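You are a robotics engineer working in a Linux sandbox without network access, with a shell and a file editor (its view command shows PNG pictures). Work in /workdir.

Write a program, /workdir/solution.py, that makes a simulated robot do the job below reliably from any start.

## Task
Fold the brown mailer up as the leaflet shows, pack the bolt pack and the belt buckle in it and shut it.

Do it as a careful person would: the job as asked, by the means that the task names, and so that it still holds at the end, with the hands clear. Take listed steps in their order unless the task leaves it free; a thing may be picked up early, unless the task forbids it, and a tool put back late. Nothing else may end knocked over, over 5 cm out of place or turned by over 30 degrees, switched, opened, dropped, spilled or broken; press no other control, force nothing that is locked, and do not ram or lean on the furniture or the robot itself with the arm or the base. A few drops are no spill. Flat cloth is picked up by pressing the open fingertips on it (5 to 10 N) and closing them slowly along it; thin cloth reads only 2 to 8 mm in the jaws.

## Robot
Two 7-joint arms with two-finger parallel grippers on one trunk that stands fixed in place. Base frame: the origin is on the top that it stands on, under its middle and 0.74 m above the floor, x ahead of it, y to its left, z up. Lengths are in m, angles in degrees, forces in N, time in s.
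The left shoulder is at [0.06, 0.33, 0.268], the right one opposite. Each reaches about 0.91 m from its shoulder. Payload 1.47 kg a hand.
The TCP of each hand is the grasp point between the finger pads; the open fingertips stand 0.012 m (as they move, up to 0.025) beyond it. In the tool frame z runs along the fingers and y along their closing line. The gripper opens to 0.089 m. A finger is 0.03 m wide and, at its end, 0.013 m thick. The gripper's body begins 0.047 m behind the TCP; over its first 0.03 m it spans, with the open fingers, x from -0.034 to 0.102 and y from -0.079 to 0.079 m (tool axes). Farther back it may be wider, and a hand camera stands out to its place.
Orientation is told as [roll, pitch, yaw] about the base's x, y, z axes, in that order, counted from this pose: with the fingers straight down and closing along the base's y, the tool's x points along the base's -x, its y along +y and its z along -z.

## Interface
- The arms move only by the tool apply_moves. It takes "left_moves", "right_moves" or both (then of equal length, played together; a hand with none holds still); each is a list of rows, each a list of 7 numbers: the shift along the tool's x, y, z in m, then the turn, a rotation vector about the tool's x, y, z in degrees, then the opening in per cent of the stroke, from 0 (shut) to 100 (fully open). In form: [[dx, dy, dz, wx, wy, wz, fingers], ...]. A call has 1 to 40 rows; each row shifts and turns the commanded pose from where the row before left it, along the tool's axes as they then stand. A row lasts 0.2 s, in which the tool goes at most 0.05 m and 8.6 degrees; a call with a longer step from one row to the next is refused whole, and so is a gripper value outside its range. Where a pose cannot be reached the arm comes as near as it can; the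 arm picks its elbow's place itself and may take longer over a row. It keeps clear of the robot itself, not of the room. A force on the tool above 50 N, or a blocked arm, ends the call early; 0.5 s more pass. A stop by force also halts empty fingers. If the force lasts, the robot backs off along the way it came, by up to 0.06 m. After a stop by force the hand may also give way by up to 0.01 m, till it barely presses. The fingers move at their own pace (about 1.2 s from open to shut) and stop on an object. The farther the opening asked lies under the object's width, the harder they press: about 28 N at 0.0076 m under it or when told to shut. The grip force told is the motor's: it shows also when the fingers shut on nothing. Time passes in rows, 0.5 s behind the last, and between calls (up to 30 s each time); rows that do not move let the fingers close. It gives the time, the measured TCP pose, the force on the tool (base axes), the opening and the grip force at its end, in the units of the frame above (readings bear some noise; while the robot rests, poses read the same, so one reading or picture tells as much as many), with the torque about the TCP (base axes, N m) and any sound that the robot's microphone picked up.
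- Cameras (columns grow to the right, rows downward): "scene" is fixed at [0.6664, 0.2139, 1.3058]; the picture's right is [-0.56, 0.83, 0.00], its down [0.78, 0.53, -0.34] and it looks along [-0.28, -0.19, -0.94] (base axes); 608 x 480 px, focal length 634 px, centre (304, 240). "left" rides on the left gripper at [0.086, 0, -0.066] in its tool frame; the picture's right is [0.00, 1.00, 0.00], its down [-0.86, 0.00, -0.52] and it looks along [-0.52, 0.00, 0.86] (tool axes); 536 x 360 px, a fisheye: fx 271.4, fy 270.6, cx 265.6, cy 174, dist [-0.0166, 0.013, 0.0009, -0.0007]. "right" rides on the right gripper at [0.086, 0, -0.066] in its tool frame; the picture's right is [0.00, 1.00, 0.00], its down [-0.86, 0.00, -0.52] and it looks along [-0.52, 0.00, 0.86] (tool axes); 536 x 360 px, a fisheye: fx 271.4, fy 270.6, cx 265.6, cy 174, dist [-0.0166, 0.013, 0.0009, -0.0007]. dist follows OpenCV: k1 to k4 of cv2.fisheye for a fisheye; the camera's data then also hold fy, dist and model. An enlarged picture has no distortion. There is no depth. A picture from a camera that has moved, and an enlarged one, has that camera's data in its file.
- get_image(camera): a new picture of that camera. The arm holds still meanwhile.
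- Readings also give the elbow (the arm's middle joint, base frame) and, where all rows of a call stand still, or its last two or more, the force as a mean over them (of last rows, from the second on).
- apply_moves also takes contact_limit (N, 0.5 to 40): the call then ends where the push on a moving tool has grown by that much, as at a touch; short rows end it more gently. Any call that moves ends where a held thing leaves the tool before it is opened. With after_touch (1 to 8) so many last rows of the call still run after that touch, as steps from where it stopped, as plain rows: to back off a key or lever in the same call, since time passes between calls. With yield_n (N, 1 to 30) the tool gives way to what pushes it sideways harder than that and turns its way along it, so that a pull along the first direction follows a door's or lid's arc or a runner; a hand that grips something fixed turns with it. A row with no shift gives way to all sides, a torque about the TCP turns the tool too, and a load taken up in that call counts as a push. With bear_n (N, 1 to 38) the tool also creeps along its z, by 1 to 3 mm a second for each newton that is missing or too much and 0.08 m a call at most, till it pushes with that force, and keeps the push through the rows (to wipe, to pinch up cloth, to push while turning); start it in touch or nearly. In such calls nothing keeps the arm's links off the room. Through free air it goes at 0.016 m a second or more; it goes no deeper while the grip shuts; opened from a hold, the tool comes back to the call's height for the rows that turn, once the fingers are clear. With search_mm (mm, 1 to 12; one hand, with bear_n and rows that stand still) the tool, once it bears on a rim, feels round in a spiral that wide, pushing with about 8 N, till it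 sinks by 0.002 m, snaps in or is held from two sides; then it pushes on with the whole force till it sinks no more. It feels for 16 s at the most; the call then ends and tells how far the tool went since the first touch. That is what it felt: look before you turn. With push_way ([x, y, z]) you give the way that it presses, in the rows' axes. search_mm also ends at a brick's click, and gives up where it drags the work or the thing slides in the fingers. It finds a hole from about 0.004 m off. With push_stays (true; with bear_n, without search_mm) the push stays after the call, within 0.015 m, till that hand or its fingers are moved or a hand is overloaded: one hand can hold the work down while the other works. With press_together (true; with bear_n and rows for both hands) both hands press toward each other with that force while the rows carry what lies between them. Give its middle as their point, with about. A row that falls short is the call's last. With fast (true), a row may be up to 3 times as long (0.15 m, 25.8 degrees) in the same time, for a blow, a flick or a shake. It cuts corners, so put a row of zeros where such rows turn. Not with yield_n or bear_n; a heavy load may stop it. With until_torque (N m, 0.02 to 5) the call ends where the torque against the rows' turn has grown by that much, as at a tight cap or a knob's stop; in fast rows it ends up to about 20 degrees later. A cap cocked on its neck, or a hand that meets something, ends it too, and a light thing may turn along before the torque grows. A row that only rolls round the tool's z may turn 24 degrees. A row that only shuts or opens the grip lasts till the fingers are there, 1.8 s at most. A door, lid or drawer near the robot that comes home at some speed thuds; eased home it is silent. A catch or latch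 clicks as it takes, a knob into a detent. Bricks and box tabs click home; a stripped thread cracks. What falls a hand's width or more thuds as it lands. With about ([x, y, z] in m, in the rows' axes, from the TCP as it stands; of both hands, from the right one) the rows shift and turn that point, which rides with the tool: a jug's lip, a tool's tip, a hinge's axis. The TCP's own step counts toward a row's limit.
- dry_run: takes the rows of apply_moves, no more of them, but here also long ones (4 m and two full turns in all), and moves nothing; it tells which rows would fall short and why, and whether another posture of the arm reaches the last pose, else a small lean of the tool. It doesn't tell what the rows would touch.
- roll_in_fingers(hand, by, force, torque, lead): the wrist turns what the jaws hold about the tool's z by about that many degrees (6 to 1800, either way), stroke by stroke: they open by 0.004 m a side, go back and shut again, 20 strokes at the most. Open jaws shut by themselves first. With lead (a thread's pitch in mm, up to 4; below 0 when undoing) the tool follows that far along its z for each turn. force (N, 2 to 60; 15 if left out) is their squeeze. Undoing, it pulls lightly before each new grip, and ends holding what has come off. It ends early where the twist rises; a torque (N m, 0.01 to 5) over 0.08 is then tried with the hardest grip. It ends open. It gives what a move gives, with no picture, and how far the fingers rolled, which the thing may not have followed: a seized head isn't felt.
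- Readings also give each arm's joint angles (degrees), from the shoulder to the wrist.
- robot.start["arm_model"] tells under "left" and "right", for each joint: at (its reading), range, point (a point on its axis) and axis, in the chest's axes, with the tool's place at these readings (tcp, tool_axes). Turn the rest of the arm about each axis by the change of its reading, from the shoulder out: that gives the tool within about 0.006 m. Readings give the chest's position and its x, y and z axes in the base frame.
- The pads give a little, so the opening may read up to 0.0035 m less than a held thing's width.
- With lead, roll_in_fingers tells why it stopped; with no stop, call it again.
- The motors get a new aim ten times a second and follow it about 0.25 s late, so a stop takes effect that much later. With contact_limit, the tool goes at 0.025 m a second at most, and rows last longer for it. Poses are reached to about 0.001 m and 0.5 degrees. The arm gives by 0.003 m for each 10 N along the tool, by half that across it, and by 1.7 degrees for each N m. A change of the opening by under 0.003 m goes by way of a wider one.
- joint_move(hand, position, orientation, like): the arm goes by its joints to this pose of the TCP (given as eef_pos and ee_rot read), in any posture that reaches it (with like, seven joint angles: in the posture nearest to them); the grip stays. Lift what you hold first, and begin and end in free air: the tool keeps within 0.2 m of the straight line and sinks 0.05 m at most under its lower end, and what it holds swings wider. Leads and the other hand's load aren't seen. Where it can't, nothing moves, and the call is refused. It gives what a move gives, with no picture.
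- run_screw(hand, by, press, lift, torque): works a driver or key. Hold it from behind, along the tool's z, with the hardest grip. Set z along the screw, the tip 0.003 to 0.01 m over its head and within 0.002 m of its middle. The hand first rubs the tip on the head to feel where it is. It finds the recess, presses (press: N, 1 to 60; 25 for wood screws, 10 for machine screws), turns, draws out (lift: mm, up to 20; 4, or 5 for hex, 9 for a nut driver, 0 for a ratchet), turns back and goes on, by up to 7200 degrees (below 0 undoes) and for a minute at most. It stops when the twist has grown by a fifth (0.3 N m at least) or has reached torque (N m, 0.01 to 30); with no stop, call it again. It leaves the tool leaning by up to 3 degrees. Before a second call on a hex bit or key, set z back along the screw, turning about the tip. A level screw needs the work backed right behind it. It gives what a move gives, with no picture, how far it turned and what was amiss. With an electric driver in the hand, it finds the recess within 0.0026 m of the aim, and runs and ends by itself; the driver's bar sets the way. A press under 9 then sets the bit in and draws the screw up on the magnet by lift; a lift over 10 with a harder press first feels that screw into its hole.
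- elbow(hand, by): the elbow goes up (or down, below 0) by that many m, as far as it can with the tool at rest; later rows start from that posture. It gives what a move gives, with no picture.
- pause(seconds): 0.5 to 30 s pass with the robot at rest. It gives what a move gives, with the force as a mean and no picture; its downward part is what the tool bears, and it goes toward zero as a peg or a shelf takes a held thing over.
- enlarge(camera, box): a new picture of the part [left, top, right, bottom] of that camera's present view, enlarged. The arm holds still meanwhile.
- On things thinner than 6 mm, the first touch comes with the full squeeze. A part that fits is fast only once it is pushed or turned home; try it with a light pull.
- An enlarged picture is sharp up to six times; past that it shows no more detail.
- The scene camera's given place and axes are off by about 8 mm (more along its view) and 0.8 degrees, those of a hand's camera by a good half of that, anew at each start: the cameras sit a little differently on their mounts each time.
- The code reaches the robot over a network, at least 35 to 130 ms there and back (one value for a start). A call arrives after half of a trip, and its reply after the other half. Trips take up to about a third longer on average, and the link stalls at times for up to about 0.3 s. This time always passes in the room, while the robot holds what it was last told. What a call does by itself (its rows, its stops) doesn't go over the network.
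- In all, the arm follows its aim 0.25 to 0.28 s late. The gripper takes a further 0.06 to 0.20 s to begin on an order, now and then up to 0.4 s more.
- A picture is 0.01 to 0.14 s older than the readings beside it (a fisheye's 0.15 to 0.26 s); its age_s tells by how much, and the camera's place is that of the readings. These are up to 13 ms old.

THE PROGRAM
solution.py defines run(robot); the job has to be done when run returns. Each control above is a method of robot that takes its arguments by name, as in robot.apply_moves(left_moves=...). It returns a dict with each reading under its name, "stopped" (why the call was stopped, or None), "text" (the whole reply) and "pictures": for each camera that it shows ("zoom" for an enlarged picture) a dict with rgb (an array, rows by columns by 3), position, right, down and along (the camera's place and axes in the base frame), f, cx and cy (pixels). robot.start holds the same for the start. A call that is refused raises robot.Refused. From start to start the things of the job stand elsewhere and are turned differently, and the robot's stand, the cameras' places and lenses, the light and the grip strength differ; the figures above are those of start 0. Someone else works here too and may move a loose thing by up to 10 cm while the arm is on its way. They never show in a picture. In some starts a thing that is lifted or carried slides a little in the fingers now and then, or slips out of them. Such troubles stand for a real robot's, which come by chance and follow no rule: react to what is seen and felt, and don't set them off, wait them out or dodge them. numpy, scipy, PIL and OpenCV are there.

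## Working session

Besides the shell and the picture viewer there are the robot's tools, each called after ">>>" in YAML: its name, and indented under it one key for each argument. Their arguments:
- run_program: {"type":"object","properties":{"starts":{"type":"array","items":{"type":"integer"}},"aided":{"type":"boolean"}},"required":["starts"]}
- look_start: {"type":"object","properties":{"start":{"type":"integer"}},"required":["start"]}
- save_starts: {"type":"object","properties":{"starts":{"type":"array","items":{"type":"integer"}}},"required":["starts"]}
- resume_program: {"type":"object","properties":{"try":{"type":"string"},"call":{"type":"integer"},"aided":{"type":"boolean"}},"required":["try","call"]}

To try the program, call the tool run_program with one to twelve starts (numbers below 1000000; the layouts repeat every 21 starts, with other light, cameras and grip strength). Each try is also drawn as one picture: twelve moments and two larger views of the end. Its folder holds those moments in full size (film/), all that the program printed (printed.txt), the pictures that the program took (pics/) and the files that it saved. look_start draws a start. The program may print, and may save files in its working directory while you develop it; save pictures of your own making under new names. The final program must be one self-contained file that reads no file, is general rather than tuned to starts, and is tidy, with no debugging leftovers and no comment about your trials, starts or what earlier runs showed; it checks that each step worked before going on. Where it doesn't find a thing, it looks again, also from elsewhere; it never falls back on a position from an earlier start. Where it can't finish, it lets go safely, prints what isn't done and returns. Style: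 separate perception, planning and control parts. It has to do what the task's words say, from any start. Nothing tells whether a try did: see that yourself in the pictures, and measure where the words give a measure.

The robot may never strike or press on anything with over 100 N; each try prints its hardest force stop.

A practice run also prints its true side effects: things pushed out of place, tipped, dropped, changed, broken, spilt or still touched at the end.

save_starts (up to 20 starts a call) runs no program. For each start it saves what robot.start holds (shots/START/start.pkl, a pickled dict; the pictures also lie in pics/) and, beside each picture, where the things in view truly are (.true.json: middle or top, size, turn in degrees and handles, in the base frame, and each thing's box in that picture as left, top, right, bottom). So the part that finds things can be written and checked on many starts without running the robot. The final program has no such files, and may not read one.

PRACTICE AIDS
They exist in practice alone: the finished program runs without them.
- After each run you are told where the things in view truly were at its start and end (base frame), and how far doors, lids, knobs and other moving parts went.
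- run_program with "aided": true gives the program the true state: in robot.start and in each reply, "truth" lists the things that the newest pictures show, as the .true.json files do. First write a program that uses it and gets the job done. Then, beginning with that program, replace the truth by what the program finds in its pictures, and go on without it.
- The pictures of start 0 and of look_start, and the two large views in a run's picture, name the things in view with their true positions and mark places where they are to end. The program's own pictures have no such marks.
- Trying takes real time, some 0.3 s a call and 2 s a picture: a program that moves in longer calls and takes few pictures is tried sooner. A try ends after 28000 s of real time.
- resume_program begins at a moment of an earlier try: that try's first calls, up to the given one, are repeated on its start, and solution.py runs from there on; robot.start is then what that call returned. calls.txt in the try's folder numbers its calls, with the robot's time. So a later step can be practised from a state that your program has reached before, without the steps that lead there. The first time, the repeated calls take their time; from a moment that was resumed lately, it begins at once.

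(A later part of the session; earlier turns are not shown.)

```bash
cd /workdir && ls . src dev | head -150 && wc src/*
```

```text
.:
dev
pics
runs
shots
solution.py
src
start0

dev:
carve.py
dbg.py
e0.py
e1.py
e10.py
e11.py
e12.py
e13.py
e14.py
e15.py
e16.py
e2.py
e3.py
e4.py
e5.py
e6.py
e7.py
e8.py
e9.py
edge.py
fake.py
flt.py
hook.py
kin.py
last.sh
lib.py
map.py
mk.sh
mont.py
off.py
old_strokes.py
pk.py
plan.py
rect.py
res.py
s1.py
s2.py
s3.py
s4.py
s5.py
s6.py
s7.py
s8.py
src_v1
src_v2
src_v3
states.json
states.py
t1.py
t10.py
t11.py
t12.py
t13.py
t14.py
t15.py
t16.py
t17.py
t18.py
t19.py
t2.py
t20.py
t21.py
t22.py
t23.py
t24.py
t25.py
t26.py
t27.py
t28.py
t29.py
t3.py
t30.py
t31.py
t32.py
t33.py
t34.py
t35.py
t36.py
t37.py
t38.py
t39.py
t4.py
t40.py
t41.py
t42.py
t43.py
t44.py
t5.py
t6.py
t7.py
t8.py
t9.py
viz.py

src:
a_base.py
b_arm.py
c_see.py
d_strokes.py
e_control.py
f_job.py
  159   765  5712 src/a_base.py
  216  1711 12055 src/b_arm.py
  325  2008 17005 src/c_see.py
  293  2155 15940 src/d_strokes.py
  199  1144 10289 src/e_control.py
  392  1897 19882 src/f_job.py
 1584  9680 80883 total
```

```bash
cd /workdir && cat src/f_job.py
```

```text
# ====================================================================== the job

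class Job:
    """The steps of the job. The left hand holds the mailer and the right hand folds it."""

    def __init__(self, robot):
        self.arms = Arms(robot, Room())
        self.eyes = Eyes(self.arms)
        self.mailer, self.items = Mailer(), [bolt_pack(), belt_buckle()]
        self.shift, self.bulge = 0., (0, 0)
        self.side = 0          # the side of the mailer that faces the right arm, once it is at a work place
        self.hold = None       # while the left hand holds the front wall: its pose for an angle of that wall

    @property
    def room(self):
        return self.arms.room

    @property
    def box(self):
        return self.mailer.frame

    def steps(self):
        """Each step: its name, the folds to look at again before another try, the method and its arguments."""
        pack, buckle = self.items
        return [('measuring the table', None, self.measure_table),
                ('looking round', None, self.survey),
                ('folding the front wall', None, self.raise_front_wall),
                ('folding the back wall', ['back', 'lid'], self.raise_back_wall),
                ('folding the first ears', [], self.fold_ears, 1),
                ('setting the back wall upright', ['back', 'lid'], self.tilt_lid, True),
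                ('locking the first side wall', [], self.roll_wall, 1),
                ('laying the lid back', ['lid'], self.tilt_lid, False),
                ('turning the mailer round', None, self.turn_round, 1),
                ('folding the second ears', [], self.fold_ears, -1),
                ('locking the second side wall', [], self.roll_wall, -1),
                ('folding the tuck flap', ['lid', 'tuck'], self.fold_tuck, -1),
                ('folding the first wing', ['lid', ('wing', -1)], self.fold_wing, -1, False),
                ('turning the mailer back', None, self.turn_round, -1),
                ('packing the bolt pack', [], self.pack, pack, .03),
                ('packing the belt buckle', [], self.pack, buckle, -.031),
                ('folding the second wing', ['lid', ('wing', 1)], self.fold_wing, 1, True),
                ('shutting the lid', ['lid', 'tuck'], self.shut)]

    # ------------------------------------------------------------------ helpers

    def right(self, stroke, *names, **options):
        for name in names:
            self.arms.move('right', stroke[name], **options)

    def pinch(self, stroke, what):
        """Goes the stroke's approach and shuts the right hand on a single layer of card."""
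        self.right(stroke, 'approach')
        self.arms.grip('right', 0)
        self.arms.feel('right', what, .0015, .006)

    def mind(self):
        """Has the arms keep clear of the mailer as it stands now."""
        placed = self.mailer.placements()
        self.room.work = [('tray', self.box.axes, self.box.origin, ((-.145, -.07, -1), (.145, .07, .07)))]
        self.room.work += [('lid', *placed[i], self.mailer.slabs[i].bounds) for i in self.mailer.branch('lid')]

    def look(self, *folds):
        """Sees where the mailer is, and how the named folds stand."""
        self.mind()
        azimuth = self.box.yaw + {1: -20, -1: 200}[self.side] if self.side else -45
        self.eyes.find_mailer(self.mailer, azimuth, folds)
        self.mind()

    def check(self, folds):
        """`folds` gives the angle that each fold should have now and the least that will do."""
        for key, (angle, _) in folds.items():
            self.mailer[key] = angle
        self.look(*folds)
        for key, (_, least) in folds.items():
            if self.mailer[key] < least:
                raise Trouble(f'the {key if isinstance(key, str) else key[0]} panel stands at {self.mailer[key]:.0f} degrees')

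    def take_hold(self, side, **grip):
        """Has the left hand hold the mailer by its front wall, upright, at the work place for this side.

        Where the left hand cannot fetch the mailer, the right hand brings it."""
        goal = work_place(self.room, side, self.shift)
        for _ in range(7):
            by = wrap(goal.yaw - self.box.yaw)
            there = np.linalg.norm(goal.origin - self.box.origin) < (.02 if self.hold else .01) and abs(by) < (7 if self.hold else 4)
            if self.hold and self.hold.keywords == grip and there and self.arms.opening('left') > .0015:
                return
            if self.hold:
                self.let_go()
                self.look('front')
                continue
            frames = [self.box] + ([] if there else slide(self.box, goal, by, (0, 0) if self.side else self.bulge))
            frames, angle = [frame.mirrored(side) for frame in frames], min(self.mailer['front'], 86)
            self.arms.park('right')
            try:
                arm, stroke = 'left', self.arms.prepare('left', carry_stroke(frames, angle, grip), margin=.005 if there else .012)
            except NoWay:
                self.arms.park('left')
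                arm, stroke = 'right', self.arms.prepare('right', carry_stroke(frames, angle, dict(u=.035, lean=0)), either_way=True)
            try:
                self.arms.reach(arm, stroke['approach'])
                self.arms.grip(arm, 0)
                self.arms.feel(arm, 'the front wall', .0015, .006)
                self.arms.move(arm, stroke['carry'], step=.02, carrying=True)
                self.mailer.put(frames[-1])
                self.mailer['front'], self.side = 90, side
                if arm == 'left':
                    self.hold = partial(holder, frames[-1], **grip)
                else:
                    self.arms.move(arm, stroke['leave'], step=.02)
                    self.mailer['front'] = angle
            except Trouble as trouble:
                print(trouble)
                self.arms.withdraw(arm)
                self.arms.park(arm)
            self.look('front')
        raise Trouble('the mailer does not come to its work place')

    def recover(self):
        """After trouble, sets down what a hand carries and takes the hands out of the work; the holding hand stays."""
        for arm in ('right',) if self.hold else ('right', 'left'):
            hand = self.arms.aim[arm]
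            if hand.width == 0 and self.arms.opening(arm) > .035:
                self.arms.move(arm, [hand.shifted((.025 - hand.p[2]) * UP)], step=.005, contact_limit=4.)
            if self.room.gaps(arm, self.arms.joints(arm), None).min() < .015:
                self.arms.withdraw(arm)

    def let_go(self):
        if self.hold:
            hold, self.hold = self.hold, None
            self.arms.move('left', [hold(87)])
            self.arms.grip('left', .056)
            self.mailer['front'] = 90 if self.mailer.fixed else 65
            self.arms.move('left', [self.arms.aim['left'].backed(.08)], step=.02)
            self.arms.park('left')

    # ------------------------------------------------------------------ steps

    def measure_table(self):
        """Measures the right camera and the table, which tells where the shelf is. Till then the left arm keeps still."""
        pictures = list(islice(self.eyes.pictures('right', (.2, .22, 0), [(-90, 45), (-110, 45), (-70, 40), (-90, 32)], .52), 1))
        pictures += self.eyes.calibrate('right', self.mailer)
        self.arms.room = Room(table_edge(pictures, 0, np.arange(-.4, .36, .004)), table_edge(pictures, 1, np.arange(.12, .3, .002)))

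    def survey(self):
        """Measures the left camera and finds the things to be packed."""
        self.arms.park('right')
        self.eyes.calibrate('left', self.mailer)
        for item, first in zip(self.items, (-1, 1)):
            self.eyes.find_item(item, self.box, [(.2, first * y) for y in (.31, -.31, 0)])
        self.arms.park('left')

    def drag(self):
        goal = pinch_place(self.room, self.box)
        for u in (-.125, .125, 0) if abs(wrap(goal.yaw - self.box.yaw)) > 8 else (0, -.125):
            try:
                stroke = self.arms.prepare('right', drag_stroke(self.room, self.box, goal, u), either_way=True, margin=.012)
                break
            except NoWay:
                continue
        else:
            raise NoWay('the right arm does not reach the blank')
        self.right(stroke, 'approach', step=.02)
        if self.arms.move('right', [self.arms.aim['right'].shifted(-.012 * UP)], step=.003, contact_limit=2.):
            sink = self.arms.aim['right'].p - stroke['drag'][0].p - .002 * UP
            self.arms.move('right', [hand.shifted(sink) for hand in stroke['drag']], step=.008, swing=4)
            self.mailer.put(stroke_end(self.box, stroke['drag']))
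        self.arms.move('right', [self.arms.aim['right'].backed(.1)], step=.02)

    def reach_front_wall(self):
        """Draws the blank forward and round till a finger can get under its front wall. Gives the stroke that folds it."""
        for _ in range(10):
            self.look('front')
            angle = self.mailer['front']
            if self.box.to_base(on_front_wall(.06, 0, .036))[0] > self.room.front + .02 or angle > 25:
                try:
                    strokes = [front_wall_stroke(self.box, skew - self.box.yaw, angle) for skew in (42, 50, 58)]
                    return self.arms.prepare('right', *strokes, margin=.02)
                except NoWay:
                    pass
            self.drag()
        raise Trouble('the blank does not follow the fingers')

    def raise_front_wall(self):
        stroke = self.reach_front_wall()
        self.pinch(stroke, 'the front wall')
        self.right(stroke, 'fold', 'ease', 'leave')
        self.check({'front': (72, 50)})
        self.shift, self.bulge = way_round(self.room, self.box, self.items)

    def raise_back_wall(self):
        self.take_hold(1, lean=4)
        stroke = self.arms.prepare('right', back_wall_stroke(self.box, *self.lid_angles()))
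        self.pinch(stroke, 'the wing')
        self.right(stroke, 'lift')
        self.arms.move('left', [self.hold(85), self.hold(80)])
        self.right(stroke, 'fold')
        self.arms.wait(10)
        self.right(stroke, 'ease', 'leave')
        self.arms.move('left', [self.hold(85), self.hold(90)])
        self.mailer['lid'] = -38
        self.check({'back': (84, 70), 'lid': (-38, -90)})

    def fold_ears(self, side):
        self.take_hold(side)
        box = self.box.mirrored(side)
        for out in (-1, 1):
            stroke = self.arms.prepare('right', ear_stroke(box, out))
            self.right(stroke, 'approach', 'fold')
            self.arms.wait(10)
            self.right(stroke, 'leave')
        self.check({('front ear', side): (88, 55), ('back ear', side): (88, 55)})

    def tilt_lid(self, upright):
        """A lid that leans back draws the back wall with it, whose ear then stands too high for the first side wall."""
        self.take_hold(1)
        stroke = self.arms.prepare('right', lid_tilt_stroke(self.box, *self.lid_angles(), upright))
        self.pinch(stroke, 'the wing')
        self.right(stroke, 'fold')
        self.arms.wait(.5 if upright else 8)
        self.right(stroke, 'ease', 'leave')
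        self.check({'back': (84, 78), 'lid': (0, -20)} if upright else {'lid': (-38, -90)})

    def roll_wall(self, side):
        self.take_hold(side)
        stroke = self.arms.prepare('right', side_wall_stroke(self.box.mirrored(side)))
        clicks = self.arms.clicks
        self.right(stroke, 'approach', 'lift')
        self.right(stroke, 'bend', 'crease', step=.004)
        self.arms.wait(4)
        self.right(stroke, 'roll', step=.006)
        for _ in range(3):
            self.right(stroke, 'squeeze', 'draw', step=.002)
            self.right(stroke, 'release')
            self.right(stroke, 'press', step=.004)
            self.right(stroke, 'leave')
            if self.arms.clicks >= clicks + 2:
                break
            self.right(dict(again=[stroke['roll'][-1].backed(.07), stroke['roll'][-1]]), 'again', step=.006)
        else:
            raise Trouble('the tabs of the side wall have not clicked')
        self.mailer.fix({(name, side): 90 for name in ('outer', 'top', 'inner', 'front ear', 'back ear')} | {'front': 90, 'back': 85})
        self.look()

    def turn_round(self, side):
        """Turns the mailer by a finished side wall, the lid passing outside, till the other side is at hand."""
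        self.let_go()
        self.look()
        goal = work_place(self.room, -side, self.shift)
        goal = Frame(max(goal.x, .26), goal.y, goal.yaw)
        frames = slide(self.box, goal, -side * ((side * (self.box.yaw - goal.yaw) + 90) % 360 - 90))
        stroke = self.arms.prepare('right', turn_stroke(self.box.mirrored(side), frames), either_way=True)
        self.arms.reach('right', stroke['approach'])
        self.arms.grip('right', 0)
        self.arms.feel('right', 'the side wall', .006, .014)
        self.right(stroke, 'carry', step=.02, swing=7, carrying=True)
        self.right(stroke, 'leave')
        self.mailer.put(goal)
        self.side = -side
        self.look()

    def lid_angles(self):
        return self.mailer['back'], self.mailer['back'] + self.mailer['lid']

    def fold_tuck(self, side):
        stroke = self.arms.prepare('right', tuck_stroke(self.box.mirrored(side), *self.lid_angles()))
        self.pinch(stroke, 'the tuck flap')
        self.right(stroke, 'fold')
        self.arms.wait(3)
        self.right(stroke, 'ease', 'leave')
        self.check({'tuck': (62, 40)})

    def fold_wing(self, side, last):
        """Folds a wing of the lid so that it stays. After the last one, the lid is tipped forwards."""
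        self.take_hold(side, **(dict(reach=.036) if last else {}))
        box = self.box.mirrored(side)
        if self.mailer['wing', side] < 25:
            stroke = self.arms.prepare('right', wing_bend_stroke(box, *self.lid_angles()))
            self.pinch(stroke, 'the wing')
            self.right(stroke, 'fold', 'ease', 'leave')
        stroke = self.arms.prepare('right', wing_squeeze_stroke(box, *self.lid_angles(), last))
        self.right(stroke, 'approach', 'sweep', 'squeeze')
        self.arms.feel('right', 'the wing on the lid', .005, .014)
        if last:
            self.let_go()
            self.right(stroke, 'lower')
            self.mailer['lid'] = 33
        self.arms.wait(10)
        self.right(stroke, 'leave')
        self.check({'lid': (self.mailer['lid'], -90), ('wing', side): (103, 80)})

    def pack(self, item, u):
        """Lays the item across the mailer's floor at u. One that lies awkwardly is first set down in easy reach."""
        for _ in range(6):
            self.eyes.find_item(item, self.box, [item.frame.origin, self.box.origin, (.2, -.31), (.2, .31)])
            outline = self.box.from_base(item.rim()[:, 0])
            if (outline.min(0)[:2] > (u - .045, -.05)).all() and (outline.max(0)[:2] < (u + .045, .064)).all():
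                return
            self.carry(item, *self.reach_item(item, self.box.to_base((u, 0, 0))))
            self.look()
        raise Trouble(f'the {item.name} does not come to lie in the mailer')

    def reach_item(self, item, place):
        """Brings a hand over the item, ready to take it to its place or else to a free spot. Gives what `carry` needs."""
        arms = sorted(OTHER, key=lambda arm: -abs(SHOULDER[arm][1] - item.frame.y))
        spots = free_spots(self.room, self.box, item, [other for other in self.items if other is not item])
        plans = [(arm, 0, way, True) for way in (1, -1) for arm in arms]
        plans += [(arm, lean, way, False) for lean in (0, 20, -20, 35, -35, 50, -50) for arm in arms for way in (1, -1)]
        for margin in (.015, .006):
            for arm, lean, way, packed in plans:
                pick, at = pick_stroke(item, lean, way), AT_PACKING if packed or item.level else AT_TABLE
                if max(best_postures(self.room, arm, [whole(pick)], self.arms.joints(arm), None, at), key=itemgetter(0), default=[0])[0] < margin:
                    continue
                goals = [[Frame(*place[:2], self.box.yaw - 90 * way)]] if packed else \
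                        [[Frame(*spot, item.frame.yaw + spin) for spin in (0, 60, -60, 120, -120)] for spot in spots]
                for group in goals:
                    strokes = [pick | rest for goal in group for rest in place_strokes(item, lean, way, self.box, goal, packed)]
                    try:
                        return arm, self.arms.prepare_past(arm, strokes, at, margin), partial(pick_stroke, item, lean, way)
                    except NoWay:
                        continue
        raise NoWay(f'the {item.name} is out of reach')

    def carry(self, item, arm, stroke, pick):
        """Picks the item up after a last look at it and takes it to the goal. If something is in the way there, it is put back."""
        seen, held = item.frame, (f'the {item.name}', item.size[1] - .007, item.size[1] + .004)
        if not locate_item(item, self.eyes.picture(arm), seen.origin, .03, self.box) or abs(wrap(item.frame.yaw - seen.yaw)) > 12:
            raise Trouble(f'the {item.name} is no longer where it was')
        stroke |= pick()
        self.arms.move(arm, stroke['approach'], step=.02)
        self.arms.reach(arm, stroke['down'], 8.)
        self.arms.grip(arm, 0)
        self.arms.feel(arm, *held)
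        self.arms.move(arm, stroke['lift'] + stroke['carry'], step=.02, swing=7, carrying=True)
        self.arms.feel(arm, *held)
        self.arms.move(arm, stroke['lower'], step=.004, contact_limit=4.)
        if self.arms.aim[arm].p[2] > stroke['lower'][0].p[2] + .02:
            self.arms.move(arm, stroke['carry'][::-1] + stroke['lift'], step=.02, swing=7)
            self.arms.move(arm, [stroke['down'][0].opened(0.)], step=.004, contact_limit=4.)
            self.arms.grip(arm, stroke['down'][0].width)
            self.arms.move(arm, stroke['approach'][::-1])
            return
        above = (self.arms.aim[arm].p[2] - stroke['lower'][0].p[2]) * UP
        self.arms.move(arm, [hand.shifted(above) for hand in stroke['settle']], step=.003)
        self.arms.grip(arm, stroke['leave'][0].width)
        self.arms.move(arm, stroke['leave'][1:])
        item.put(stroke_end(item.frame, stroke['down'] + stroke['settle']))
        self.arms.park(arm)

    def shut(self):
        stop = self.arms.prepare('left', backstop_stroke(self.box), either_way=True)
        self.arms.move('left', stop['approach'])
        stroke = self.arms.prepare('right', shut_stroke(self.box), either_way=True)
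        self.right(stroke, 'approach')
        self.right(stroke, 'lead', 'press', step=.004, swing=3)
        self.right(stroke, 'leave')
        self.arms.move('left', stop['leave'])
        self.mailer.fix({('wing', 1): 90, ('wing', -1): 90, 'back': 89})
        self.mailer['lid'] = 90
        self.mind()
        self.arms.park('left')
        self.check({'lid': (89, 84), 'tuck': (92, 80)})
        self.arms.park('right')


def run(robot):
    job = Job(robot)
    steps = job.steps()
    failures = 0
    while steps and failures < 3:
        name, folds, step, *arguments = steps[0]
        try:
            if failures:
                job.recover()
                if folds is not None:
                    job.look(*folds)
            step(*arguments)
            steps, failures = steps[1:], 0
        except (Trouble, robot.Refused) as trouble:
            print(f'Trouble in {name}: {trouble}')
            failures += 1
    if steps:
        for way_out in (job.recover, job.let_go):
            try:
                way_out()
            except (Trouble, robot.Refused) as trouble:
                print(f'Trouble in letting go: {trouble}')
        print('Not done: ' + ', '.join(name for name, *_ in steps) + '.')
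    else:
        print('The mailer is folded, packed and shut.')
```

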